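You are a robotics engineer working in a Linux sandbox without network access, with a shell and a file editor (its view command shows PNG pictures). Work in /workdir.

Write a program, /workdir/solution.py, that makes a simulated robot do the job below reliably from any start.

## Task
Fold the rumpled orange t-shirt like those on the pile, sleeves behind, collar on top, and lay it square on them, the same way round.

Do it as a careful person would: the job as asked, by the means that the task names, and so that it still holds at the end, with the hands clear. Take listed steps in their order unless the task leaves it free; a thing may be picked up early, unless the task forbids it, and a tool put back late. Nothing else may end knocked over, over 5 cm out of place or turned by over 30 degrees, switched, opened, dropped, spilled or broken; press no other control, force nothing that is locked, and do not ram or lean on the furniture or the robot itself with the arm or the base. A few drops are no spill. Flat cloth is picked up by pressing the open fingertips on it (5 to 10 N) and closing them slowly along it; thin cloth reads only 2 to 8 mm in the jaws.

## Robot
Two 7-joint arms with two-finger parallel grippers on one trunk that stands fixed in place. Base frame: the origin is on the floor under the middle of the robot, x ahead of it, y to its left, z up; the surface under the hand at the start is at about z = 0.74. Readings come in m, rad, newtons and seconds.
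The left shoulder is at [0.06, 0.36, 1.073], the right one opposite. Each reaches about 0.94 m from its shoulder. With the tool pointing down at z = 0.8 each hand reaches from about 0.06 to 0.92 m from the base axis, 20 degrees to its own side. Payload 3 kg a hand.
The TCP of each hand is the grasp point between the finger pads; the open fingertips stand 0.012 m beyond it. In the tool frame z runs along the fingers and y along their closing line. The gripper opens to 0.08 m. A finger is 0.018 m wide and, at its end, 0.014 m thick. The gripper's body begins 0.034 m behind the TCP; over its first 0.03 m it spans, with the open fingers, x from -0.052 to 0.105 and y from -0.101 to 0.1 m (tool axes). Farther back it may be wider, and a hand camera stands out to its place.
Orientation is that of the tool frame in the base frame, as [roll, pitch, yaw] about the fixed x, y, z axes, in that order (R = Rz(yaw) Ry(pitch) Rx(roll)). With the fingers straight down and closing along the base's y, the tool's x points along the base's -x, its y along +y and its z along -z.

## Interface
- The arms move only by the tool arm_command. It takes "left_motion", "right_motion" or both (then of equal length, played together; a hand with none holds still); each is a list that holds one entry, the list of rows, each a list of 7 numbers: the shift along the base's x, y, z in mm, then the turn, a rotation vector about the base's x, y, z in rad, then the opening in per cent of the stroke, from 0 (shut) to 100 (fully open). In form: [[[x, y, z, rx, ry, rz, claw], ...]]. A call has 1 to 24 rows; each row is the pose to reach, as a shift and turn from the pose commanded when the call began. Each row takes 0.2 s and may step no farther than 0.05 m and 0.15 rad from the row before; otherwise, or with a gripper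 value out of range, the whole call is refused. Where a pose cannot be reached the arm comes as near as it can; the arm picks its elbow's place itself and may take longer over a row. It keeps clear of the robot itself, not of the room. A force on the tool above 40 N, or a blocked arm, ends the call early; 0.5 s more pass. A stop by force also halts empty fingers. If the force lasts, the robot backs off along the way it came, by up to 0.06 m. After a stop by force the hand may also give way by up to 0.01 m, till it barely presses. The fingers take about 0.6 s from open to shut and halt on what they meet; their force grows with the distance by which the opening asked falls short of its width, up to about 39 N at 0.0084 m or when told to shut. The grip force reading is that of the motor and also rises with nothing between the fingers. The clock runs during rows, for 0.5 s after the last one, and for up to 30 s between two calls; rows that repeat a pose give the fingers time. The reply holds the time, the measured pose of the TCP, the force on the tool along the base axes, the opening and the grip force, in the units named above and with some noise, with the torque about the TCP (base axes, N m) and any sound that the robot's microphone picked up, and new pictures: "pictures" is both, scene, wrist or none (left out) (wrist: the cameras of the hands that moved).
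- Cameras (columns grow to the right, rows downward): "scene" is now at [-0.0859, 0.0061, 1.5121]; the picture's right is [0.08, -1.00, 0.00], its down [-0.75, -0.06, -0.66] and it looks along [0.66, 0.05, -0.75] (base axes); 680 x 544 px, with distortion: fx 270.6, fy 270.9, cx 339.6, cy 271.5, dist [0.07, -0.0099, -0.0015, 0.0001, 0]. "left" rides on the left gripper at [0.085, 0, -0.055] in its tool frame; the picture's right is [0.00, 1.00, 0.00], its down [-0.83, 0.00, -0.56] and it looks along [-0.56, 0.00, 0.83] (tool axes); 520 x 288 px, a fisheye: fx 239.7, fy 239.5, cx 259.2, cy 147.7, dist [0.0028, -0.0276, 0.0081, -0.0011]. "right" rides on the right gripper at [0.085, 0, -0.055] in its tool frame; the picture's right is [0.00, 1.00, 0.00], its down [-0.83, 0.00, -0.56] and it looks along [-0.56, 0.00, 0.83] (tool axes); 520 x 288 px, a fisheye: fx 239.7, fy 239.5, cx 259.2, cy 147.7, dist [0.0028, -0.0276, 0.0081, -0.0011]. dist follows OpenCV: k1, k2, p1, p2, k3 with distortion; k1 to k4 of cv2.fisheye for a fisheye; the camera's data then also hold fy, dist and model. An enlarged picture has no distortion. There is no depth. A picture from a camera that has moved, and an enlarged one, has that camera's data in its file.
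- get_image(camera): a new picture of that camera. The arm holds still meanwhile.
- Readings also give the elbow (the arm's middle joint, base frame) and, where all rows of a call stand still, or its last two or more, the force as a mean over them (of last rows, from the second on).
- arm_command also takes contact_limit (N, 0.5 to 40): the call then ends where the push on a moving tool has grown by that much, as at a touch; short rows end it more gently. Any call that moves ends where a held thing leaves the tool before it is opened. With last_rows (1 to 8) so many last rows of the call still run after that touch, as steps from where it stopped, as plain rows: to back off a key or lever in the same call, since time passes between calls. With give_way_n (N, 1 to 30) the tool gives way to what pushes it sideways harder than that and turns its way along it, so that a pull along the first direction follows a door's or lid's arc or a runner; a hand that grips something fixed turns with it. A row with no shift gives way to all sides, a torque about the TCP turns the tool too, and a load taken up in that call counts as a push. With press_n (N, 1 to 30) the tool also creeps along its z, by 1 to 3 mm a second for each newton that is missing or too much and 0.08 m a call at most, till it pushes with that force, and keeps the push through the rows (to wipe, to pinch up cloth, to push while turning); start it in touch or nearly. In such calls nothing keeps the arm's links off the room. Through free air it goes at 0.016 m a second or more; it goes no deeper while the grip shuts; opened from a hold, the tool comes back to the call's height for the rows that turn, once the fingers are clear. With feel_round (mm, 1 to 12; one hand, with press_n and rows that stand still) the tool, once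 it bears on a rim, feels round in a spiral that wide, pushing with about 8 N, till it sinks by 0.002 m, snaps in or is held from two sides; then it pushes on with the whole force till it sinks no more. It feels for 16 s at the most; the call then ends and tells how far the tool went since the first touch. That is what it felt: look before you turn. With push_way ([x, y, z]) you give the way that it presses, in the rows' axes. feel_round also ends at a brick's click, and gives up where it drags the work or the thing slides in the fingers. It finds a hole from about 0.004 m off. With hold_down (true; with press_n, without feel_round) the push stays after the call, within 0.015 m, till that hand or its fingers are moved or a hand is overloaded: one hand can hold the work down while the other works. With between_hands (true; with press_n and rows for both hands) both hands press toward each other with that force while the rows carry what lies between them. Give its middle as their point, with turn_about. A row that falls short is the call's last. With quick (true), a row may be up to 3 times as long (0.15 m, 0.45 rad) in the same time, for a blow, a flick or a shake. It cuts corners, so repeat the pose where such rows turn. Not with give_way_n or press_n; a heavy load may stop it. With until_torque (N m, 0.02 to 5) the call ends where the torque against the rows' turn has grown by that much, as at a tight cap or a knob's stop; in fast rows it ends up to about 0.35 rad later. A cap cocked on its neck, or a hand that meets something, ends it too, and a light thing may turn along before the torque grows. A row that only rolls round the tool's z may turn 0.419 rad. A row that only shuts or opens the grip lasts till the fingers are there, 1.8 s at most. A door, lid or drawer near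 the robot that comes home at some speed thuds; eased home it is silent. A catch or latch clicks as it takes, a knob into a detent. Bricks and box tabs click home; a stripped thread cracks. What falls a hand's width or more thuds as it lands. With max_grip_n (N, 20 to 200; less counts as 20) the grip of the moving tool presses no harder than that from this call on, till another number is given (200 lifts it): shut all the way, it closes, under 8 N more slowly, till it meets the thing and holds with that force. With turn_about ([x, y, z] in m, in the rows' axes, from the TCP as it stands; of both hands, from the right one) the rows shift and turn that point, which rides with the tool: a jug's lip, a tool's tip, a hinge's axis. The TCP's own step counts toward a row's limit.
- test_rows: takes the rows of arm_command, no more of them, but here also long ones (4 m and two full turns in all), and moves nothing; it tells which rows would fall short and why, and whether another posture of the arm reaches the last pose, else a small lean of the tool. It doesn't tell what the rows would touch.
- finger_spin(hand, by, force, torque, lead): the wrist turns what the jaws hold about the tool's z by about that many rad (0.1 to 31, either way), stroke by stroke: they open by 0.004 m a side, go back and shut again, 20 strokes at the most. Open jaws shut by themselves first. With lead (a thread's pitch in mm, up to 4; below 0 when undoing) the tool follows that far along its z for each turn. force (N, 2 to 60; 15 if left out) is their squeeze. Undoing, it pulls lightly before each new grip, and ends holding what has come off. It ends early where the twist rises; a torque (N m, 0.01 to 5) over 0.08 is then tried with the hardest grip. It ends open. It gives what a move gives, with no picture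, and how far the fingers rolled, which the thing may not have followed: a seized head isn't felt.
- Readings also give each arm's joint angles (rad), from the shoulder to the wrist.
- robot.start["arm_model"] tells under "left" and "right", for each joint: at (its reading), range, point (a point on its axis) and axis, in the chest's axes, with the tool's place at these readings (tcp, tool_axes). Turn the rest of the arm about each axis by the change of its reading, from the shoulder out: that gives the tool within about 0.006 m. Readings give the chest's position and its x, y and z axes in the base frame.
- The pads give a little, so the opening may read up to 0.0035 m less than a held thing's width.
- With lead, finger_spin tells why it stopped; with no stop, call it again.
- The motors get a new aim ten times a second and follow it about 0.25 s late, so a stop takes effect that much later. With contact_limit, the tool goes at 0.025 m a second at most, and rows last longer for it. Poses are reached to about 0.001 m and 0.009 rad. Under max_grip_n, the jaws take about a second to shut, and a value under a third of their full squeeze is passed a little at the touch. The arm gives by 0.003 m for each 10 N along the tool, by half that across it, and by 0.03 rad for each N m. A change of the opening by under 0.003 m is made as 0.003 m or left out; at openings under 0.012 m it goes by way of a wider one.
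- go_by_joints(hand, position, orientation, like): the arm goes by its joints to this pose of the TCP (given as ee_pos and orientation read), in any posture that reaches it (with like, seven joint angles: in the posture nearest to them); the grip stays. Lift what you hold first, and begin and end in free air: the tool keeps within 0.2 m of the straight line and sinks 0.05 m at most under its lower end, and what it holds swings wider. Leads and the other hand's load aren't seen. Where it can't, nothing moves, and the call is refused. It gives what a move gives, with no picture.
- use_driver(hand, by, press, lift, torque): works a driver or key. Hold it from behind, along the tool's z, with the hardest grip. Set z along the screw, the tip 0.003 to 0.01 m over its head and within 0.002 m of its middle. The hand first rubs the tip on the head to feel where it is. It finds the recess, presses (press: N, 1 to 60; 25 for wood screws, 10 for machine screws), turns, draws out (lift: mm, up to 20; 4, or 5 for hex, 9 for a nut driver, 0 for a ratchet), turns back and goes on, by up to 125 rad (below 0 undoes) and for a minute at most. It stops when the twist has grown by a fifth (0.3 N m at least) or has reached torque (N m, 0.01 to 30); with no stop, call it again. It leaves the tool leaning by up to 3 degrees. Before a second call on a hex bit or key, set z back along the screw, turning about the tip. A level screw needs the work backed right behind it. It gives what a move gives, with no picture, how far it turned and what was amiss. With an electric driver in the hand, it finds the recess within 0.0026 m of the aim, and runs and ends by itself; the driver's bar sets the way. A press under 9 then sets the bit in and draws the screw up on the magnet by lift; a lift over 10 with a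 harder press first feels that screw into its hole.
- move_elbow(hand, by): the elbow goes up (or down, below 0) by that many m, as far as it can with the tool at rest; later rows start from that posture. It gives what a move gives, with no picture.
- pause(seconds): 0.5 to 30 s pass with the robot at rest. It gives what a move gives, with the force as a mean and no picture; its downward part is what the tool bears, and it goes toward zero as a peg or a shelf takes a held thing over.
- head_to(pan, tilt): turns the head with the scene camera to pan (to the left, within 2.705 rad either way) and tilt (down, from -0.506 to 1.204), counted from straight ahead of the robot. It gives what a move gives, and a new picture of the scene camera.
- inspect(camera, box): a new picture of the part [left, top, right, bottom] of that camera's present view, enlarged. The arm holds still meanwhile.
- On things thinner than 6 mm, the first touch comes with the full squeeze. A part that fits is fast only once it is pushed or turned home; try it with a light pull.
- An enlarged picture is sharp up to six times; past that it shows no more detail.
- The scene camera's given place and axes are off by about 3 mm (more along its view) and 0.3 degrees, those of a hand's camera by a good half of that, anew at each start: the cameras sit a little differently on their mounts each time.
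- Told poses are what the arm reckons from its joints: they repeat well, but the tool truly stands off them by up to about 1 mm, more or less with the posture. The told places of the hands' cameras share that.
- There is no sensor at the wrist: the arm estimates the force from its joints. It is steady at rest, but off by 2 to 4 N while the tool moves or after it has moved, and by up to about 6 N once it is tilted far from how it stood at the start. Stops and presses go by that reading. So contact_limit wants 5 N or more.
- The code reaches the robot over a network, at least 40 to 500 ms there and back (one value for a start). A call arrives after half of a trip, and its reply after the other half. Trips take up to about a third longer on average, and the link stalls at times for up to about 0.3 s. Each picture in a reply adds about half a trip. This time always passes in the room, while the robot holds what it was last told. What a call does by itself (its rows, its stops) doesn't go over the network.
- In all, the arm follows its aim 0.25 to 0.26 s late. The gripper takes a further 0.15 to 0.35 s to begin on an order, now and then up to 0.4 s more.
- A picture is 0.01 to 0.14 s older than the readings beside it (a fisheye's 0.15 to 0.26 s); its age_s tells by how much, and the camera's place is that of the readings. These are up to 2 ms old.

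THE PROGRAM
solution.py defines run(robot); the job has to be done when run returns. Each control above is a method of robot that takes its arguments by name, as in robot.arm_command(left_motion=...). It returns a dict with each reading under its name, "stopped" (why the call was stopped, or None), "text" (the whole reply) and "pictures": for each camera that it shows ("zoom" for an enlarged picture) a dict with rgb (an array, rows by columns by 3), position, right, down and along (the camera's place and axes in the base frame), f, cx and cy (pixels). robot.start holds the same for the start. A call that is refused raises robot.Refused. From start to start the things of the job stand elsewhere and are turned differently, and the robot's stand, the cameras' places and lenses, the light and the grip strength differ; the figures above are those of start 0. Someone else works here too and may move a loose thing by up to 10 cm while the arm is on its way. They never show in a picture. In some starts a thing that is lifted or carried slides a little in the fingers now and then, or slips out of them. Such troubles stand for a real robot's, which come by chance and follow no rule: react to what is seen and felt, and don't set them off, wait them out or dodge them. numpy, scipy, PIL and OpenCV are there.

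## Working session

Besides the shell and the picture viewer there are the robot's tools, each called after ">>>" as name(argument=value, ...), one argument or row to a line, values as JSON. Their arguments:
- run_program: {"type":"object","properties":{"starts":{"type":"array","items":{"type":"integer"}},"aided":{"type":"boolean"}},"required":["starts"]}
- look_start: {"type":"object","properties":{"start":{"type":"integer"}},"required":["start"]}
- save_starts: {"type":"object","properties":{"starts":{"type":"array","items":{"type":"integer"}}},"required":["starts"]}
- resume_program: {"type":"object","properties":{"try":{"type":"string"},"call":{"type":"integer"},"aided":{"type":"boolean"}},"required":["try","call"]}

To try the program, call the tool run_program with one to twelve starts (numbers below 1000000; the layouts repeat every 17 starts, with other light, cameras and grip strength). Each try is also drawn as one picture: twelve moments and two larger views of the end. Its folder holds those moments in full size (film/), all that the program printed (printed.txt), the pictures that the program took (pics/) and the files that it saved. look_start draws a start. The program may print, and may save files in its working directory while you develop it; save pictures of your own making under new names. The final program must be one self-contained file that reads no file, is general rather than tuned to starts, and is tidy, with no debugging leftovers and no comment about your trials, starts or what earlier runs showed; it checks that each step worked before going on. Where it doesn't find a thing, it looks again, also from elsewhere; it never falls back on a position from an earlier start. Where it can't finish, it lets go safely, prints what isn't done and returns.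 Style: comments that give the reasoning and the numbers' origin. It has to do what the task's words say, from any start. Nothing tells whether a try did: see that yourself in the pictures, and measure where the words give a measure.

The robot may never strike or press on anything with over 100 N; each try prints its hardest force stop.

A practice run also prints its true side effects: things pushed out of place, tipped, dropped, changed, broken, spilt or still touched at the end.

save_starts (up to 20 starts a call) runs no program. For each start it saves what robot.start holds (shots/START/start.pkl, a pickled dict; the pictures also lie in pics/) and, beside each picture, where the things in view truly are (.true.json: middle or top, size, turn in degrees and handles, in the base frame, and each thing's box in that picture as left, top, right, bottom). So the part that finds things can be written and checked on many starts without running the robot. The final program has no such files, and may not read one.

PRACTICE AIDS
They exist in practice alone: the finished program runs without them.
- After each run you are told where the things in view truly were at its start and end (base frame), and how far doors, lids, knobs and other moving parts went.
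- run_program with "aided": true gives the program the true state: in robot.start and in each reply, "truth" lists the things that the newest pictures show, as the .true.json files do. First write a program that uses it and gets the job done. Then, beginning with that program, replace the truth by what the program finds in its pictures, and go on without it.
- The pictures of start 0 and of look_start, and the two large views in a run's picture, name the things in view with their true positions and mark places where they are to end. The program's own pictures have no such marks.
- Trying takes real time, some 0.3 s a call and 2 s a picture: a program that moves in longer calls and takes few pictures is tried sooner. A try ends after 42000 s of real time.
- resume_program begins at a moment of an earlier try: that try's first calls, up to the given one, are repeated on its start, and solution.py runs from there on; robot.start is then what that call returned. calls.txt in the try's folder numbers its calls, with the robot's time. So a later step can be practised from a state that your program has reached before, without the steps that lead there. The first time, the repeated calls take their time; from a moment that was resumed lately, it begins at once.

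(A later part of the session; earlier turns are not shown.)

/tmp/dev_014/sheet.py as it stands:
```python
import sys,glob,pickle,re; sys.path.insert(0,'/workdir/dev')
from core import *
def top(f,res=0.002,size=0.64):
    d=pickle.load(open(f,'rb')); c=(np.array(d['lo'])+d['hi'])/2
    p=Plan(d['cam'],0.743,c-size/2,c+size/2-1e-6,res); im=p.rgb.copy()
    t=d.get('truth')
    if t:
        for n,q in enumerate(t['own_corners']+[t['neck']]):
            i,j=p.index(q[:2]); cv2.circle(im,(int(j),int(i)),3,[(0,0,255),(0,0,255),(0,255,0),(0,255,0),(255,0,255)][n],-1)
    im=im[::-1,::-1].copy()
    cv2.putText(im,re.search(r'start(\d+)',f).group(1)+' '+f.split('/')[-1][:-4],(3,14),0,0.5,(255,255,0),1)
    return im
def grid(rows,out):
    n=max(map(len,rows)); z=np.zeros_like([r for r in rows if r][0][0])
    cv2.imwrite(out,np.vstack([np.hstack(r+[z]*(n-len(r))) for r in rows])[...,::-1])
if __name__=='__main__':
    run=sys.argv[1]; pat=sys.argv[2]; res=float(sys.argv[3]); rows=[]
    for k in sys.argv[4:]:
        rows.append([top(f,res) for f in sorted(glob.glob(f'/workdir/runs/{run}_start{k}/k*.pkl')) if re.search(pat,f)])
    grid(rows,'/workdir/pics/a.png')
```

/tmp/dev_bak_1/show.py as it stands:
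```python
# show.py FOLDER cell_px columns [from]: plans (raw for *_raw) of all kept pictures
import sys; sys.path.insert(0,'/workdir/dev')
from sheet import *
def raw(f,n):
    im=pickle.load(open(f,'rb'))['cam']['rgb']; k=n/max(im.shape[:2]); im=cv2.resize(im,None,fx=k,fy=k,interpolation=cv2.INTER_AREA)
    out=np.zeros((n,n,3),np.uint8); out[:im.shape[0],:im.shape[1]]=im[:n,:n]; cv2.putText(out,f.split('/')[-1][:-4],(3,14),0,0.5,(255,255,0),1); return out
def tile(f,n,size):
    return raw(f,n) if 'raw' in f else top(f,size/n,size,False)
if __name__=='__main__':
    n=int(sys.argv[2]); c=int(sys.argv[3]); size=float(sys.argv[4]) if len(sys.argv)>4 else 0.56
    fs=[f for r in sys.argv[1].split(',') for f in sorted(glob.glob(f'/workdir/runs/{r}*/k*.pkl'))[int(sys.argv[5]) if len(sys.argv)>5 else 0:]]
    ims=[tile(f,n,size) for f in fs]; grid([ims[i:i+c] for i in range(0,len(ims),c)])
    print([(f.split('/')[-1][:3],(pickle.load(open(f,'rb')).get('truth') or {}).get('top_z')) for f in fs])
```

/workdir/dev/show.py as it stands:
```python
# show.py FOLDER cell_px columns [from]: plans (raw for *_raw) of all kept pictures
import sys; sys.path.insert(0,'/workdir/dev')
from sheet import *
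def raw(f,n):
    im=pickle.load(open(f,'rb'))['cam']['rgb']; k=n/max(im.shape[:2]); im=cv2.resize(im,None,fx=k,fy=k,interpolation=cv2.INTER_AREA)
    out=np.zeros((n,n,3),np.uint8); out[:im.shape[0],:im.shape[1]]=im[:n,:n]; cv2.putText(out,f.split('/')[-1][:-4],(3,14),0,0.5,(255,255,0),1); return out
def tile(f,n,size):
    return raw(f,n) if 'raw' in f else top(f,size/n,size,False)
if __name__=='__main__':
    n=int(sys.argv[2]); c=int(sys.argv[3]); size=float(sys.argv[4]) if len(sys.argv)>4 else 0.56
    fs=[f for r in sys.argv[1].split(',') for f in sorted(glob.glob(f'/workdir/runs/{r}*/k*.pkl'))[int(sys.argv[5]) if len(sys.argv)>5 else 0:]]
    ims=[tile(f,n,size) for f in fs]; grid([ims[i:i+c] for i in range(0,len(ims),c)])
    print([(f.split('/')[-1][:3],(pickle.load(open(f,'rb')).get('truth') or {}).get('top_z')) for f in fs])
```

```bash
cd /workdir; grep -v "^      T" runs/022_start6/full.txt | sed 's/F=\[[^]]*\]//g; s/ g=[0-9.]*//g' | cut -c1-420 | tail -n +4; python dev/show.py 022 420 4 0.34
```

```text
[14s t=200.5] 13 rows   | r [0.426, -0.3219, 0.7562] err=1 yaw=1.41 lean=0.15  gap=0.0795 q=[0.5, 0.4, -0.3, 2.6, 1.3, 0.2, -2.4]
[20s t=204.2] 15 rows   | r [0.4198, -0.2103, 0.877] err=1 yaw=1.11 lean=0.15  gap=0.0795 q=[0.9, -0.1, -0.5, 2.8, 0.1, 0.3, -0.9]
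[23s t=207.4] 9 rows   | r [0.5499, -0.3788, 1.1002] err=1 yaw=0.50 lean=0.00  gap=0.0356 q=[0.6, -0.2, -0.6, 2.2, -0.1, 1.1, -0.4]
slid Frame(origin=array([ 0.49511439, -0.10103502]), angle=-0.45707963267948964) [([0.49, -0.104], -114.0, 0)]
[48s t=213.0] 18 rows   | l [0.6133, 0.146, 0.7696] err=1 yaw=-2.20 lean=0.22  gap=0.0468 q=[-0.1, 0.7, 0.4, 2.0, -0.2, 0.6, -1.8] | r [0.5357, 0.0385, 0.7681] err=1 yaw=0.94 lean=0.00  gap=0.0456 q=[0.9, 0.7, -0.2, 1.9, 0.2, 0.6, -0.4]
[87s t=215.4] 4 rows {'press_n': 8, 'push_way': [0, 0, -1]}  | l [0.6134, 0.1461, 0.7623] err=7 yaw=-2.20 lean=0.21  gap=0.0468 q=[-0.1, 0.7, 0.4, 2.0, -0.2, 0.6, -1.8] | r [0.5355, 0.0388, 0.7629] err=5 yaw=0.94 lean=0.00  gap=0.0476 q=[0.9, 0.7, -0.2, 1.9, 0.2, 0.5, -0.4]
[113s t=216.9] 4 rows {'press_n': 8, 'push_way': [0, 0, -1]}  | l [0.6138, 0.1463, 0.7611] err=1 yaw=-2.20 lean=0.21  gap=0.047 q=[-0.1, 0.7, 0.4, 2.0, -0.2, 0.6, -1.8] | r [0.5363, 0.0392, 0.7607] err=2 yaw=0.94 lean=0.01  gap=0.0476 q=[0.9, 0.7, -0.2, 1.9, 0.2, 0.5, -0.4]
   thickness {'left': 7.1, 'right': 8.4} {'left': 0.57, 'right': 0.05}
[176s t=218.9] 7 rows   | l [0.6073, 0.151, 0.7614] err=1 yaw=-2.20 lean=0.22  gap=0.0062 q=[-0.1, 0.7, 0.4, 2.0, -0.2, 0.6, -1.8] | r [0.5285, 0.0456, 0.7608] err=1 yaw=0.94 lean=0.01  gap=0.0076 q=[0.9, 0.7, -0.2, 1.9, 0.2, 0.5, -0.4]
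[291s t=222.7] 9 rows   | l [0.5296, 0.2069, 1.0195] err=3 yaw=-2.20 lean=0.22  gap=0.0059 q=[-1.4, 0.4, 1.7, 2.3, -0.2, 1.0, -1.7] | r [0.4526, 0.0989, 1.0197] err=3 yaw=0.94 lean=0.10  gap=0.0073 q=[1.1, 0.2, -0.2, 2.0, 0.1, 0.9, -0.1]
{'stopped': None, 'text': 'every row is in reach', 'every row is in reach': '', 'pictures': {}}
{'stopped': None, 'text': 'left hand would fall short: row 1, 2 (row 1: the arm is stretched; short by 0.177 m and 0.105 rad; no clear posture reaches the last pose from here)\nright hand would fall short: row 1, 2 (row 1: the arm is stretched; short by 0.083 m and 0.07 rad; no clear posture reaches the last pose from here)', 'left hand would fall short': 'row 1, 2 (row 1: the arm is stretched; short by 0.177 m and 0
[350s t=225.1] 7 rows   | l [0.4205, -0.0009, 0.9845] err=1 yaw=-1.99 lean=0.30  gap=0.0059 q=[-0.6, 0.3, 1.3, 2.2, 0.0, 1.0, -1.3] | r [0.3672, -0.1208, 0.9854] err=1 yaw=1.15 lean=0.22  gap=0.0073 q=[1.0, -0.4, -0.4, 2.7, 0.1, 0.8, -0.6]
[436s t=228.1] 8 rows   | l [0.5945, -0.0776, 0.8071] err=1 yaw=-1.99 lean=0.41  gap=0.0059 q=[0.0, 1.3, 1.0, 1.2, -0.6, 1.4, -1.1] | r [0.5412, -0.198, 0.8076] err=0 yaw=1.15 lean=0.36  gap=0.0073 q=[0.8, 0.5, -0.5, 2.2, 0.7, 0.9, -1.4]
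[501s t=233.7] 22 rows   | l [0.5505, 0.3804, 1.101] err=1 yaw=-0.50 lean=0.00  gap=0.0358 q=[-1.5, 1.1, 2.0, 2.1, -1.0, 1.6, 0.2] | r [0.55, -0.38, 1.1008] err=1 yaw=0.50 lean=0.00  gap=0.0361 q=[0.9, -0.3, -0.9, 2.2, -0.3, 1.1, -0.3]
   untwist left [-1.536, 1.117, 1.958, 2.122, -0.99, 1.628, 0.195] [-0.028, -0.192, -0.01, 2.21, -0.003, 1.122, -0.536]
   untwist right [0.923, -0.319, -0.89, 2.206, -0.272, 1.152, -0.326] [-0.021, -0.194, -0.017, 2.211, -0.005, 1.121, -0.532]
   keep 1 raw [([0.49, -0.104], -114.0, 0)]
[520s t=243.1] 8 rows   | r [0.5382, -0.0785, 1.0949] err=1 yaw=0.50 lean=0.42  gap=0.0801 q=[0.3, 0.3, 0.3, 1.6, -0.1, 1.7, 0.1]
   keep 2 folded [([0.49, -0.104], -114.0, 0), ([0.486, -0.099], -115.0, 0)]
[528s t=245.9] 10 rows   | l [0.5506, 0.38, 1.0999] err=1 yaw=-0.50 lean=0.00  gap=0.0358 q=[-0.0, -0.2, -0.0, 2.2, -0.0, 1.1, -0.5] | r [0.5502, -0.3796, 1.1003] err=0 yaw=0.50 lean=0.00  gap=0.0364 q=[-0.0, -0.2, -0.0, 2.2, -0.0, 1.1, -0.5]
[536s t=249.5] 15 rows   | r [0.527, 0.0239, 0.7579] err=1 yaw=1.15 lean=0.45  gap=0.0801 q=[0.5, 0.9, 0.3, 1.6, -0.4, 1.2, -0.2]
[587s t=253.4] 16 rows   | r [0.4689, -0.0634, 0.8785] err=1 yaw=1.41 lean=0.45  gap=0.0801 q=[0.4, 0.4, 0.3, 2.1, -0.5, 1.1, -0.4]
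[593s t=256.7] 13 rows   | r [0.5495, -0.3812, 1.1002] err=1 yaw=0.50 lean=0.00  gap=0.0361 q=[-0.1, -0.2, 0.1, 2.2, 0.0, 1.1, -0.6]
slid Frame(origin=array([ 0.465, -0.196]), angle=-0.15707963267948966) [([0.465, -0.196], -101.0, 0), ([0.462, -0.201], -102.0, 0)]
   keep 3 raw [([0.465, -0.196], -101.0, 0), ([0.462, -0.201], -102.0, 0)]
[600s t=259.2] 6 rows   | r [0.5137, -0.1688, 1.0947] err=1 yaw=0.50 lean=0.42  gap=0.0801 q=[0.1, 0.1, 0.3, 1.9, -0.1, 1.6, -0.1]
   keep 4 folded [([0.465, -0.196], -101.0, 0), ([0.462, -0.201], -102.0, 0)]
[607s t=262.0] 9 rows   | l [0.5494, 0.3798, 1.1004] err=1 yaw=-0.50 lean=0.00  gap=0.0358 q=[-0.0, -0.2, -0.0, 2.2, -0.0, 1.1, -0.5] | r [0.5501, -0.3812, 1.1003] err=1 yaw=0.50 lean=0.00  gap=0.0361 q=[-0.1, -0.2, 0.1, 2.2, 0.0, 1.1, -0.6]
[('k01', 0.817), ('k02', 0.817), ('k03', 0.816), ('k04', 0.816)]
```

```bash
cd /workdir; ls; ls dev; wc -l dev/*.py; cat dev/build.sh; cat dev/a_head.py
```

```text
dev
pics
runs
shots
solution.py
start0
a_head.py
b_eyes.py
base.py
build.sh
c_hands.py
core.py
d_job.py
e1.py
e2.py
endview.py
fake.py
fake2.py
last.py
lib.py
log.py
old
p1.py
p2.py
p3.py
p4.py
raw.py
shape.py
sheet.py
show.py
t1.py
t2.py
t3.py
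v.py
view.py
x.py
x1.py
x2.py
xbase.py
   259 dev/a_head.py
   267 dev/b_eyes.py
    74 dev/base.py
   295 dev/c_hands.py
   225 dev/core.py
   303 dev/d_job.py
    26 dev/e1.py
    20 dev/e2.py
    15 dev/endview.py
    44 dev/fake.py
    70 dev/fake2.py
    12 dev/last.py
    11 dev/lib.py
    27 dev/log.py
    16 dev/p1.py
    44 dev/p2.py
   104 dev/p3.py
    40 dev/p4.py
     9 dev/raw.py
    77 dev/shape.py
    31 dev/sheet.py
    13 dev/show.py
    19 dev/t1.py
    20 dev/t2.py
    29 dev/t3.py
    11 dev/v.py
    18 dev/view.py
    76 dev/x.py
    52 dev/x1.py
    66 dev/x2.py
    18 dev/xbase.py
  2291 total
#!/bin/bash
cd /workdir/dev
cat a_head.py log.py b_eyes.py c_hands.py d_job.py "$@" > ../solution.py
"""Folds a rumpled t-shirt like those on the pile and lays it square on them.

1. Survey the table and the pile.
2. Unfold: hang the shirt from one tip, then from two, until its hem or its shoulders lie free.
   Held by those, it is laid flat, face down, with the collar toward the robot.
3. Fold both sides in by their sleeves, then the collar half over the hem half. The print and
   the collar are now on top, and the collar points away from the robot.
4. Draw the packet onto the pile by its side edge.

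Every step is judged from a new picture. After a bad one the work goes back to step 2.
"""
import math
from typing import NamedTuple

import cv2
import numpy as np
from scipy import interpolate, ndimage, optimize
from scipy.spatial.transform import Rotation

HANDS = ("left", "right")
SIDE = {"left": 1, "right": -1}
UP = np.array([0.0, 0.0, 1.0])
TOLD_TOP = 0.74      # the table's height as told; it is felt before any cloth is touched
TIP = 0.012          # the fingertips stand this far beyond the TCP
HALF_FINGER = 0.009
CRAMPED = 0.35       # nearer than this to its shoulder, a hand meets its own arm's foot
# Corners of the gripper's body and camera in tool axes, from the told sizes.
BODY = np.array([(x, y, z) for x in (-0.055, 0.12) for y in (-0.102, 0.102) for z in (-0.034, -0.11)])


class Mishap(Exception):
    """A step didn't work, but the job can go on from what is seen next."""


class GiveUp(Exception):
    """The job can't be finished."""


def unit(v):
    v = np.asarray(v, float)
    return v / max(np.linalg.norm(v), 1e-9)


def heading(v):
    return math.atan2(v[1], v[0])


def way(angle):
    return np.array([np.cos(angle), np.sin(angle)])


def normal(v):
    return np.array([-v[1], v[0]])


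def wrap(angle):
    return (angle + math.pi) % (2 * math.pi) - math.pi


def dist(a, b):
    return float(np.linalg.norm(np.subtract(a, b)))


def at(xy, z):
    return np.array([xy[0], xy[1], z], float)


class Frame(NamedTuple):
    """Axes on the table: v runs along the angle, u to the left of it."""
    origin: np.ndarray
    angle: float

    def place(self, uv):
        uv = np.asarray(uv, float)
        return self.origin + uv[..., :1] * normal(way(self.angle)) + uv[..., 1:] * way(self.angle)

    def own(self, xy):
        rel = np.asarray(xy) - self.origin
        return np.stack([rel @ normal(way(self.angle)), rel @ way(self.angle)], -1)


# ---------------------------------------------------------------- arms

class Pose(NamedTuple):
    """A hand's pose. At yaw 0 the jaws close along y and the camera is on the robot's side.

    lean is a level vector: the way the fingers tip from straight down, as long as the angle.
    """
    pos: np.ndarray
    yaw: float
    lean: np.ndarray
    claw: float

    def rotation(self):
        tip = Rotation.from_rotvec([self.lean[1], -self.lean[0], 0.0])
        return tip * Rotation.from_euler("z", self.yaw) * Rotation.from_euler("y", math.pi)

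    def toward(self, other, share):
        return Pose(*(a + (b - a) * share for a, b in zip(self, other)))

    def shifted(self, by):
        return self._replace(pos=self.pos + by)

    def body(self):
        return self.pos + self.rotation().apply(BODY)


def shoulder(hand):
    return np.array([0.06, 0.36 * SIDE[hand], 1.073])


def outward(hand, pos):
    return unit(np.asarray(pos)[:2] - shoulder(hand)[:2])


def reaches(hand, pos, lean):
    """Whether the wrist stays within the arm's length (link sizes from the arm model)."""
    size = np.linalg.norm(lean)
    axis = at(unit(lean) * math.sin(size), -math.cos(size))
    arm = pos - 0.207 * axis - shoulder(hand)
    along = arm @ axis
    return math.hypot(along, np.linalg.norm(arm - along * axis) - 0.088) <= 0.69


def lean_to_reach(hand, pos, toward, most, lean=(0.0, 0.0)):
    """The lean with the least added along `toward` that brings pos within reach, or None."""
    for size in np.arange(0, most + 1e-6, 0.025):
        if reaches(hand, pos, lean + toward * size):
            return lean + toward * size
    return None


def in_reach(hand, pos):
    return lean_to_reach(hand, pos, outward(hand, pos), 1.3) is not None


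def wrist_room(hand, pos, yaw):
    """How far the last joint is from the ends of its range (from the arm model)."""
    joint = SIDE[hand] * (yaw - heading(outward(hand, pos)))
    return min(joint + 3.648, 2.077 - joint)


def apart(one, other):
    """Whether two hands keep 15 mm between their bodies, seen from above."""
    a, b = one.body()[:, :2], other.body()[:, :2]
    ways = [way(yaw + k * math.pi / 2) for yaw in (one.yaw, other.yaw) for k in range(4)]
    return any((a @ w).min() - (b @ w).max() > 0.015 for w in ways)


class Arms:
    """Turns poses in the base frame into the rows of arm_command."""

    def __init__(self, robot):
        self.robot = robot
        self.reading = robot.start
        self.pose = {}
        for hand in HANDS:
            shut = self.reading[hand + "_grip_force"] > 3
            self.note(hand, 0.0 if shut else min(100.0, self.gap(hand) / 0.0008))

    def note(self, hand, claw):
        """Takes the hand's pose from the last reading."""
        pos = np.array(self.reading[hand + "_ee_pos"], float)
        turn = Rotation.from_euler("xyz", self.reading[hand + "_orientation"])
        axis = turn.apply(UP)
        lean = unit(axis[:2]) * math.acos(min(1.0, -axis[2]))
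        upright = Rotation.from_rotvec([-lean[1], lean[0], 0.0]) * turn
        yaw = heading(-upright.apply([1.0, 0, 0]))
        # The last joint tells which whole turn the yaw is on.
        about = heading(outward(hand, pos)) + SIDE[hand] * self.reading[hand + "_joint angles"][6]
        self.pose[hand] = Pose(pos, about + wrap(yaw - about), lean, claw)

    def gap(self, hand):
        return self.reading[hand + "_finger_gap"]

    def force(self, hand):
        """How hard the hand presses down."""
        return self.reading[hand + "_wrist_force"][2]

    def holds(self, hand):
        """Thin cloth reads 2 mm or more in shut jaws; empty ones read under 1 mm."""
        return self.pose[hand].claw == 0 and self.gap(hand) > 0.0012

    def aim(self, hand, pos, yaw=None, claw=None, lean=(0.0, 0.0)):
        """A pose at pos, leaning as asked and then outward just enough to reach it."""
        now = self.pose[hand]
        pos = np.asarray(pos, float)
        lean = lean_to_reach(hand, pos, outward(hand, pos), 1.3, lean)
        if lean is None:
            lean = outward(hand, pos) * 1.1
        return Pose(pos, now.yaw if yaw is None else yaw, lean, now.claw if claw is None else claw)

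    def send(self, rows, **options):
        motion = {}
        for hand in rows[0]:
            base = self.pose[hand]
            back = base.rotation().inv()
            motion[hand + "_motion"] = [[[*map(float, (row[hand].pos - base.pos) * 1000),
                                          *map(float, (row[hand].rotation() * back).as_rotvec()),
                                          float(np.clip(row[hand].claw, 0, 100))] for row in rows]]
        self.reading = self.robot.arm_command(pictures="none", **motion, **options)
        done = not self.reading["stopped"]
        for hand, goal in rows[-1].items():
            self.note(hand, goal.claw)
            done &= dist(self.pose[hand].pos, goal.pos) < (0.05 if "press_n" in options else 0.015)
        LOG(self, rows, options, done)  #DEV
        return done

    def try_move(self, *stages, **options):
        """Goes straight from stage to stage; tells whether the hands got there.

        A stage gives poses by hand, and may ask for at least so many "rows" or a shorter "step".
        Rows stay a little under the limits of 0.05 m and 0.15 rad.
        """
        hands = [h for h in HANDS if any(h in stage for stage in stages)]
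        now = {h: self.pose[h] for h in hands}
        rows = []
        for stage in stages:
            goal = {h: stage.get(h, now[h]) for h in hands}
            count = stage.get("rows", 1)
            for h in hands:
                count = max(count, math.ceil(dist(goal[h].pos, now[h].pos) / stage.get("step", 0.047)),
                            math.ceil(self.turn(now[h], goal[h]) / 0.14))
            rows += [{h: now[h].toward(goal[h], k / count) for h in hands} for k in range(1, count + 1)]
            now = goal
        while rows:
            # A rotation vector can't tell a turn of more than half a circle.
            count = 1
            while count < min(24, len(rows)) and all(self.turn(self.pose[h], rows[count][h]) < 2.9 for h in hands):
                count += 1
            if not self.send(rows[:count], **options):
                return False
            rows = rows[count:]
        return True

    @staticmethod
    def turn(one, other):
        return abs(one.yaw - other.yaw) + dist(one.lean, other.lean)

    def move(self, *stages, **options):
        if not self.try_move(*stages, **options):
            raise Mishap(self.reading["stopped"] or "a hand fell short of its place")

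    def untwist(self, hand):
        """Brings an arm whose elbow has swung aside back to the upright posture."""
        joints = self.reading[hand + "_joint angles"]
        if max(abs(joints[0]), abs(joints[2]), abs(joints[4])) < 0.7:
            return
        pose = self.pose[hand]
        try:
            self.reading = self.robot.go_by_joints(
                hand=hand, position=pose.pos.tolist(), orientation=pose.rotation().as_euler("xyz").tolist(),
                like=[0, 0, 0, 2.0, 0, 1.13, -0.5])
        except self.robot.Refused:
            return
        self.note(hand, pose.claw)
        DEV("   untwist", hand, joints, self.reading[hand + "_joint angles"])  #DEV
```

View /workdir/pics/a.png

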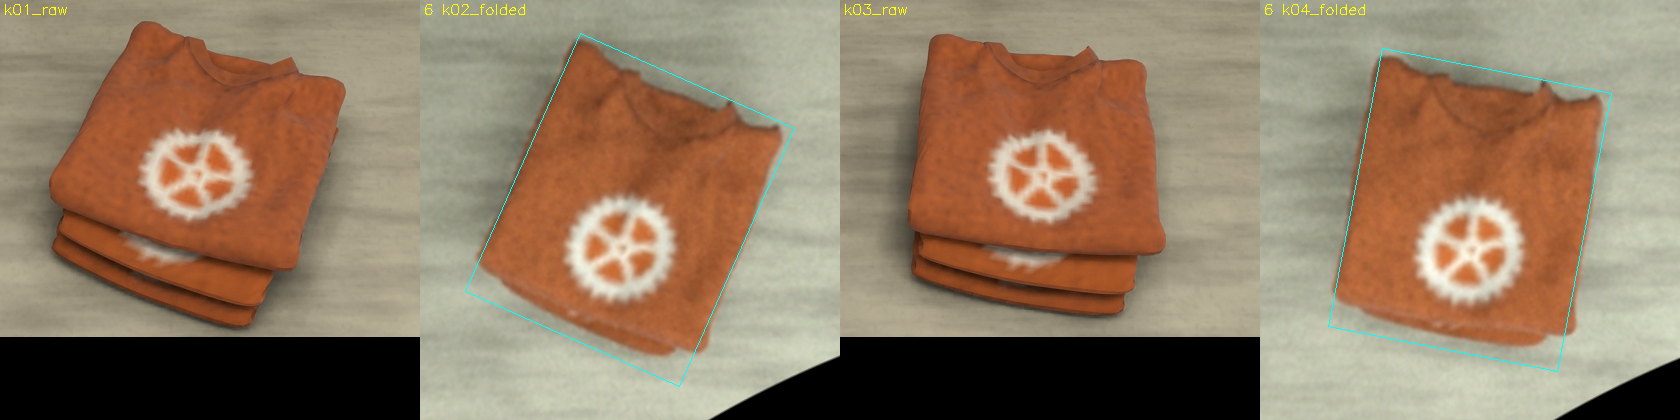

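```bash
cd /workdir/dev; cat b_eyes.py log.py
```

```text
# ---------------------------------------------------------------- pictures

def project(cam, points):
    rel = np.asarray(points, float) - cam["position"]
    depth = np.maximum(rel @ cam["along"], 1e-3)
    x, y = rel @ cam["right"] / depth, rel @ cam["down"] / depth
    k = cam.get("dist")
    if k is not None and cam.get("model") == "fisheye":
        r = np.hypot(x, y) + 1e-9
        t = np.arctan(r)
        grow = t * (1 + k[0] * t**2 + k[1] * t**4 + k[2] * t**6 + k[3] * t**8) / r
        x, y = x * grow, y * grow
    elif k is not None:
        r2 = np.minimum(x * x + y * y, 4.0)
        grow = 1 + k[0] * r2 + k[1] * r2**2 + k[4] * r2**3
        x, y = (x * grow + 2 * k[2] * x * y + k[3] * (r2 + 2 * x * x),
                y * grow + k[2] * (r2 + 2 * y * y) + 2 * k[3] * x * y)
    return np.stack([cam["f"] * x + cam["cx"], cam.get("fy", cam["f"]) * y + cam["cy"]], -1)


class Plan:
    """A picture redrawn as a map of the level plane at z: rows run along x, columns along y."""

    def __init__(self, cam, z, low, high, cell=0.0015):
        self.cam, self.z, self.low, self.cell = cam, z, np.array(low, float), cell
        xs, ys = (np.arange(a, b, cell) for a, b in zip(low, high))
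        self.xy = np.stack(np.meshgrid(xs, ys, indexing="ij"), -1)
        uv = project(cam, np.dstack([self.xy, np.full(self.xy.shape[:2], z)])).astype(np.float32)
        self.seen = ((uv > 1) & (uv < np.array(cam["rgb"].shape[1::-1]) - 2)).all(-1)
        self.rgb = cv2.remap(cam["rgb"], uv[..., 0], uv[..., 1], cv2.INTER_LINEAR)
        # A ratio hardly depends on the light: about 0.35 on the cloth, under 0.08 on table and print.
        soft = cv2.GaussianBlur(self.rgb.astype(np.float32), (0, 0), 0.8)
        self.orange = (soft[..., 0] - soft[..., 1]) / (soft[..., 0] + soft[..., 1] + 12) > 0.17

    def read(self, grid, xy):
        ij = (np.atleast_2d(xy) - self.low) / self.cell
        return ndimage.map_coordinates(np.asarray(grid, np.float32), np.moveaxis(ij, -1, 0), order=1, mode="nearest")

    def inside(self, corners):
        """The cells within the convex hull of these points."""
        hull = cv2.convexHull(np.round((corners - self.low) / self.cell).astype(np.int32)[:, ::-1].copy())
        return cv2.fillConvexPoly(np.zeros(self.orange.shape, np.uint8), hull, 1) > 0

    def shapes(self, within=True):
        """The orange patches of over 40 square cm, largest first."""
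        mask = ndimage.binary_opening(ndimage.binary_fill_holes(self.orange & within))
        labels, count = ndimage.label(mask)
        sizes = np.bincount(labels.ravel())[1:] * self.cell**2
        return [Shape(self, labels == k + 1) for k in np.argsort(-sizes) if sizes[k] > 0.004]


def sampled(line, step=0.008):
    line = np.asarray(line, float)
    run = np.r_[0, np.cumsum(np.linalg.norm(np.diff(line, axis=0), axis=1))]
    spots = np.linspace(0, run[-1], int(run[-1] / step) + 1)
    return np.stack([np.interp(spots, run, line[:, k]) for k in (0, 1)], -1)


def mirrored(half):
    return np.vstack([np.array(half)[::-1] * [-1, 1], half])


# The shirt's cut, measured on it lying flat: u across from its middle, v from the hem to the collar.
NECK_BASE = np.array([0.061, 0.423])
SHOULDER = np.array([0.125, 0.399])
SLEEVE_TIP = np.array([0.257, 0.325])
HEM_CORNER = np.array([0.158, 0.0])
LENGTH = 0.435
PRINT_RADIUS = 0.044
COLLAR = sampled(mirrored([(0, 0.42), (0.018, 0.421), (0.034, 0.425), (0.049, 0.433), NECK_BASE, (0.08, 0.414)]), 0.003)
HEM = sampled(mirrored([HEM_CORNER, (0.16, 0.12)]))
CUT = mirrored([HEM_CORNER, (0.161, 0.25), (0.2, 0.249), SLEEVE_TIP, (0.144, 0.392), (0.049, LENGTH)])
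# Places that must be covered with cloth where that piece of the outline is what it seems.
BELOW_COLLAR = mirrored([(0.03, 0.39), (0.07, 0.38), (0.05, 0.35)])
ABOVE_HEM = mirrored([(0.05, 0.04), (0.12, 0.06), (0.05, 0.14)])


class Spot(NamedTuple):
    """A point on the cloth's edge, and the way from there into the cloth."""
    xy: np.ndarray
    inward: np.ndarray
    pointed: bool = True


class Shape:
    """An outline on a plan, with each place's signed distance from it (below zero inside)."""

    def __init__(self, plan, mask):
        self.plan, self.mask = plan, mask
        self.points = plan.xy[mask]
        self.centre = self.points.mean(0)
        self.area = mask.sum() * plan.cell**2
        rims, _ = cv2.findContours(mask.astype(np.uint8), cv2.RETR_EXTERNAL, cv2.CHAIN_APPROX_NONE)
        rim = plan.low + max(rims, key=len)[:, 0, ::-1] * plan.cell
        self.rim = sampled(ndimage.gaussian_filter1d(np.vstack([rim, rim[:1]]), 1.5, axis=0, mode="wrap"), 0.003)[:-1]
        outside, inside = ndimage.distance_transform_edt(~mask), ndimage.distance_transform_edt(mask)
        self.field = ndimage.gaussian_filter(np.where(mask, 0.5 - inside, outside - 0.5), 0.8) * plan.cell

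    def beyond(self, xy):
        return self.plan.read(self.field, xy)

    def spot(self, xy):
        """The outline's nearest point, facing the cloth within 5 cm of it."""
        edge = self.rim[np.argmin(np.linalg.norm(self.rim - xy, axis=1))]
        return Spot(edge, unit(self.points[np.linalg.norm(self.points - edge, axis=1) < 0.05].mean(0) - edge))

    def tip(self, toward):
        return self.spot(self.rim[np.argmax(self.rim @ toward)])

    def edge(self, frame, side, v):
        """The outline's outermost point at v; side is the sign of u."""
        uv = frame.own(self.rim)
        level = abs(uv[:, 1] - v) < max(0.005, abs(uv[:, 1] - v).min() + 0.001)
        return Spot(frame.place([side * (side * uv[level, 0]).max(), v]), -side * normal(way(frame.angle)), False)

    def print_centre(self):
        """The middle of the pale print, or None. It may run over a fold, so the hull bounds it."""
        plan = self.plan
        depth = ndimage.distance_transform_edt(plan.inside(self.rim)) * plan.cell
        labels, _ = ndimage.label(~plan.orange & (depth > 0.004), np.ones((3, 3)))
        for label in np.argsort(-np.bincount(labels.ravel())[1:])[:4] + 1:
            patch = ndimage.binary_fill_holes(labels == label)
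            border = ndimage.binary_dilation(patch) & ~patch
            # Cloth borders the print nearly all round; bare table in a bay of the outline has an open side.
            if patch.sum() * plan.cell**2 > PRINT_RADIUS**2 and plan.orange[border].mean() > 0.75:
                return plan.xy[patch].mean(0)
        return None

    def box(self):
        """The smallest rectangle round it, as a frame at its middle with v the long way, and its size."""
        centre, size, degrees = cv2.minAreaRect(self.rim.astype(np.float32))
        angle = math.radians(degrees) + (math.pi / 2 if size[1] > size[0] else 0)
        return Frame(np.array(centre), angle), np.sort(size)

    def fill(self):
        """The share of that rectangle which its hull covers."""
        return self.plan.inside(self.rim).sum() * self.plan.cell**2 / np.prod(self.box()[1])

    def matches(self, line, covered, keep=5):
        """The best places of a piece of the cut on this outline, as (mean misfit, frame)."""
        middle = line.mean(0)

        def misfit(places):
            c, s = np.cos(places[..., 2:3]), np.sin(places[..., 2:3])

            def beyond(uv):
                u, v = (uv - middle).T
                return self.beyond(np.stack([places[..., 0:1] + v * c - u * s, places[..., 1:2] + v * s + u * c], -1))
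            return np.concatenate([beyond(line), np.maximum(beyond(covered), 0)], -1)

        # Try one point of the piece on every part of the rim at every turn, then refine the best.
        anchor = line[np.argmin(abs(line[:, 0]))] - middle
        turns = np.arange(0, 2 * math.pi, 0.1)
        spots = self.rim[::2, None] - anchor[0] * normal(way(turns)).T - anchor[1] * way(turns).T
        places = np.dstack([spots, np.broadcast_to(turns, spots.shape[:2])]).reshape(-1, 3)
        cost = np.minimum(np.abs(misfit(places)), 0.02).mean(-1)
        found = []
        for _ in range(keep):
            first = places[np.argmin(cost)]
            cost[(np.linalg.norm(places[:, :2] - first[:2], axis=1) < 0.03) & (abs(wrap(places[:, 2] - first[2])) < 0.4)] = 1
            fit = optimize.least_squares(lambda p: misfit((first + p - 1)[None])[0], np.ones(3), loss="soft_l1",
                                         f_scale=0.003, x_scale=[0.01, 0.01, 0.05], diff_step=5e-4, max_nfev=25)
            best = first + fit.x - 1
            frame = Frame(best[:2], float(wrap(best[2])))
            found.append((float(np.abs(fit.fun).sum() / len(line)), frame._replace(origin=frame.place(-middle))))
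        return sorted(found, key=lambda f: f[0])

    def hem_corners(self):
        """Both corners of the hem, where it lies free with the sides running up from it."""
        misfit, frame = self.matches(HEM, ABOVE_HEM)[0]
        DEV("   hem", round(misfit * 1000, 1))  #DEV
        if misfit > 0.0042:
            return None
        corners = [self.tip(unit(frame.place([side, -1]) - frame.origin)) for side in (1, -1)]
        near = [frame.place(HEM_CORNER * [side, 1]) for side in (1, -1)]
        return [c if dist(c.xy, xy) < 0.03 else self.spot(xy) for c, xy in zip(corners, near)]

    def flat_frame(self):
        """The shirt's frame, where the hem and the collar lie as far apart and as square as they are cut."""
        misfit, hem = self.matches(HEM, ABOVE_HEM)[0]
        for notch, collar in self.matches(COLLAR, BELOW_COLLAR) if misfit < 0.0042 else []:
            neck = collar.place([0, LENGTH])
            u, v = hem.own(neck)
            DEV("   flat", round(misfit * 1000, 1), round(notch * 1000, 1), np.round([u, v, wrap(collar.angle - hem.angle)], 3))  #DEV
            if notch < 0.0033 and abs(u) < 0.03 and -0.008 < v - LENGTH < 0.025 and abs(wrap(collar.angle - hem.angle)) < 0.12:
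                return Frame(hem.origin, heading(neck - hem.origin))
        return None


class Table(NamedTuple):
    near: float
    far: float
    right: float
    left: float

    def room(self, xy):
        """How far points lie within the edges."""
        x, y = np.moveaxis(np.asarray(xy), -1, 0)
        return np.minimum(np.minimum(x - self.near, self.far - x), np.minimum(y - self.right, self.left - y))

    def clears(self, pose):
        """Walls may stand right at the far and left edges: the whole hand keeps 3 cm from them."""
        body = np.vstack([pose.body(), pose.pos])
        return body[:, 0].max() < self.far - 0.03 and body[:, 1].max() < self.left - 0.03


def find_table(cam):
    """The light table top stands square to the robot; its edges are the steepest steps in brightness."""
    plan = Plan(cam, TOLD_TOP, (0.1, -1.0), (1.3, 1.0), 0.004)
    light = plan.rgb[..., 1].astype(float)
    xs, ys = plan.xy[:, 0, 0], plan.xy[0, :, 1]
    # Medians along each edge pass over the arms and the shirts.
    rise = np.median(ndimage.gaussian_filter(light, 1.2, order=(1, 0))[:, abs(ys) < 0.4], axis=1)
    near = xs[np.argmax(np.where(xs < 0.6, rise, 0))]
    far = xs[np.argmin(np.where(xs > near + 0.4, rise, 0))]
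    rise = np.median(ndimage.gaussian_filter(light, 1.2, order=(0, 1))[(xs > near + 0.1) & (xs < far)], axis=0)
    return Table(near, far, ys[np.argmax(np.where(ys < -0.3, rise, 0))], ys[np.argmin(np.where(ys > 0.3, rise, 0))])


class Folded(NamedTuple):
    """A folded shirt: its frame (at its middle, v toward the collar), width and length, and top."""
    frame: Frame
    size: np.ndarray
    top: float
    print_at: np.ndarray
    shape: Shape

    def corners(self, margin=0.0):
        return self.frame.place(mirrored([(1, 1), (1, -1)]) * (self.size / 2 + margin))

    def beyond(self, xy):
        """How far points lie outside its rectangle."""
        return (abs(self.frame.own(xy)) - self.size / 2).max(-1)


class Eyes:
    """The cameras. The scene camera's told place is corrected against a hand's camera."""

    def __init__(self, robot):
        self.robot = robot
        self.offset = np.zeros(3)
        self.scene = None
        self.turn(0.0)

    def turn(self, pan):
        """Looking 50 degrees down, the head has the whole table in view."""
        self.scene = self.robot.head_to(pan=pan, tilt=0.87)["pictures"]["scene"]

    def corrected(self, cam):
        return {**cam, "position": np.asarray(cam["position"]) + self.offset}

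    def take(self, camera):
        reply = self.robot.get_image(camera=camera)
        _truth(reply)  #DEV
        cam = reply["pictures"][camera]
        return self.corrected(cam) if camera == "scene" else cam

    def enlarged(self, z, low, high):
        """A plan of this part of the table, from an enlarged scene picture."""
        uv = project(self.corrected(self.scene), [(x, y, z) for x in (low[0], high[0]) for y in (low[1], high[1])])
        limit = np.array(self.scene["rgb"].shape[1::-1]) - 1
        box = np.r_[np.clip(uv.min(0), 0, limit), np.clip(uv.max(0), 0, limit)]
        reply = self.robot.inspect(camera="scene", box=[int(v) for v in box])
        _truth(reply)  #DEV
        return Plan(self.corrected(reply["pictures"]["zoom"]), z, low, high)


import time, pickle, sys
_OUT=open('full.txt','w')
def DEV(*a): print(*a,file=_OUT,flush=True)
_T0=time.time(); _N=[0]; _TRUTH=[None]
_PILE=[None]
def _truth(rep):
    p=[(t["centre"][:2],t["yaw"],t["tilt"]) for t in sorted(rep.get("truth",[]) or [],key=lambda t:-t["centre"][2]) if 'yaw' in t and 'folded' in t['name']]
    if p: _PILE[0]=p
    for t in rep.get('truth',[]) or []:
        if 'own_corners' in t: _TRUTH[0]=t; return t
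def LOG(arms, rows, options, done):
    r=arms.reading; t=_truth(r)
    s=f"[{time.time()-_T0:.0f}s t={r['t']}] {len(rows)} rows {options or ''} {'' if done else 'NOT DONE'}"
    for h in rows[0]:
        s+=f" | {h[0]} {r[h+'_ee_pos']} err={dist(r[h+'_ee_pos'],rows[-1][h].pos)*1000:.0f} yaw={rows[-1][h].yaw:.2f} lean={np.linalg.norm(rows[-1][h].lean):.2f} F={r[h+'_wrist_force']} gap={r[h+'_finger_gap']} g={r[h+'_grip_force']} q={[round(v,1) for v in r[h+'_joint angles']]}"
    DEV(s)
    if not done or r['stopped']: DEV('   !!', r['stopped'], '|', ' / '.join(l for l in r['text'].split('\n') if not l.startswith(('left_','right_','chest','head','t:','left joints','right joints')))[:400])
    if t: DEV('      T', t['own_corners'], t['neck'], t['lies_open'], t['top_z'])
def KEEP(name, **what):
    _N[0]+=1
    what['truth']=_TRUTH[0]; what['pile']=_PILE[0]
    pickle.dump(what, open(f'k{_N[0]:02d}_{name}.pkl','wb'))
    DEV('   keep', _N[0], name, _PILE[0])
LAY={0:0.6105,1:0.4585,2:0.6274,3:0.5425,4:0.5904,5:0.4799,6:0.4323,7:0.5441,8:0.6322,9:0.5885,10:0.5816,11:0.6428,12:0.5078,13:0.5464,14:0.5243,15:0.5398,16:0.5756}
NEAR={0:.285,1:.19,2:.28,3:.235,4:.44,5:.24,6:.24,7:.285,8:.24,9:.29,10:.29,11:.39,12:.29,13:.24,14:.24,15:.24,16:.19}
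def layout(robot):
    return min(LAY,key=lambda k:abs(LAY[k]-robot.start['left_ee_pos'][0]))
```

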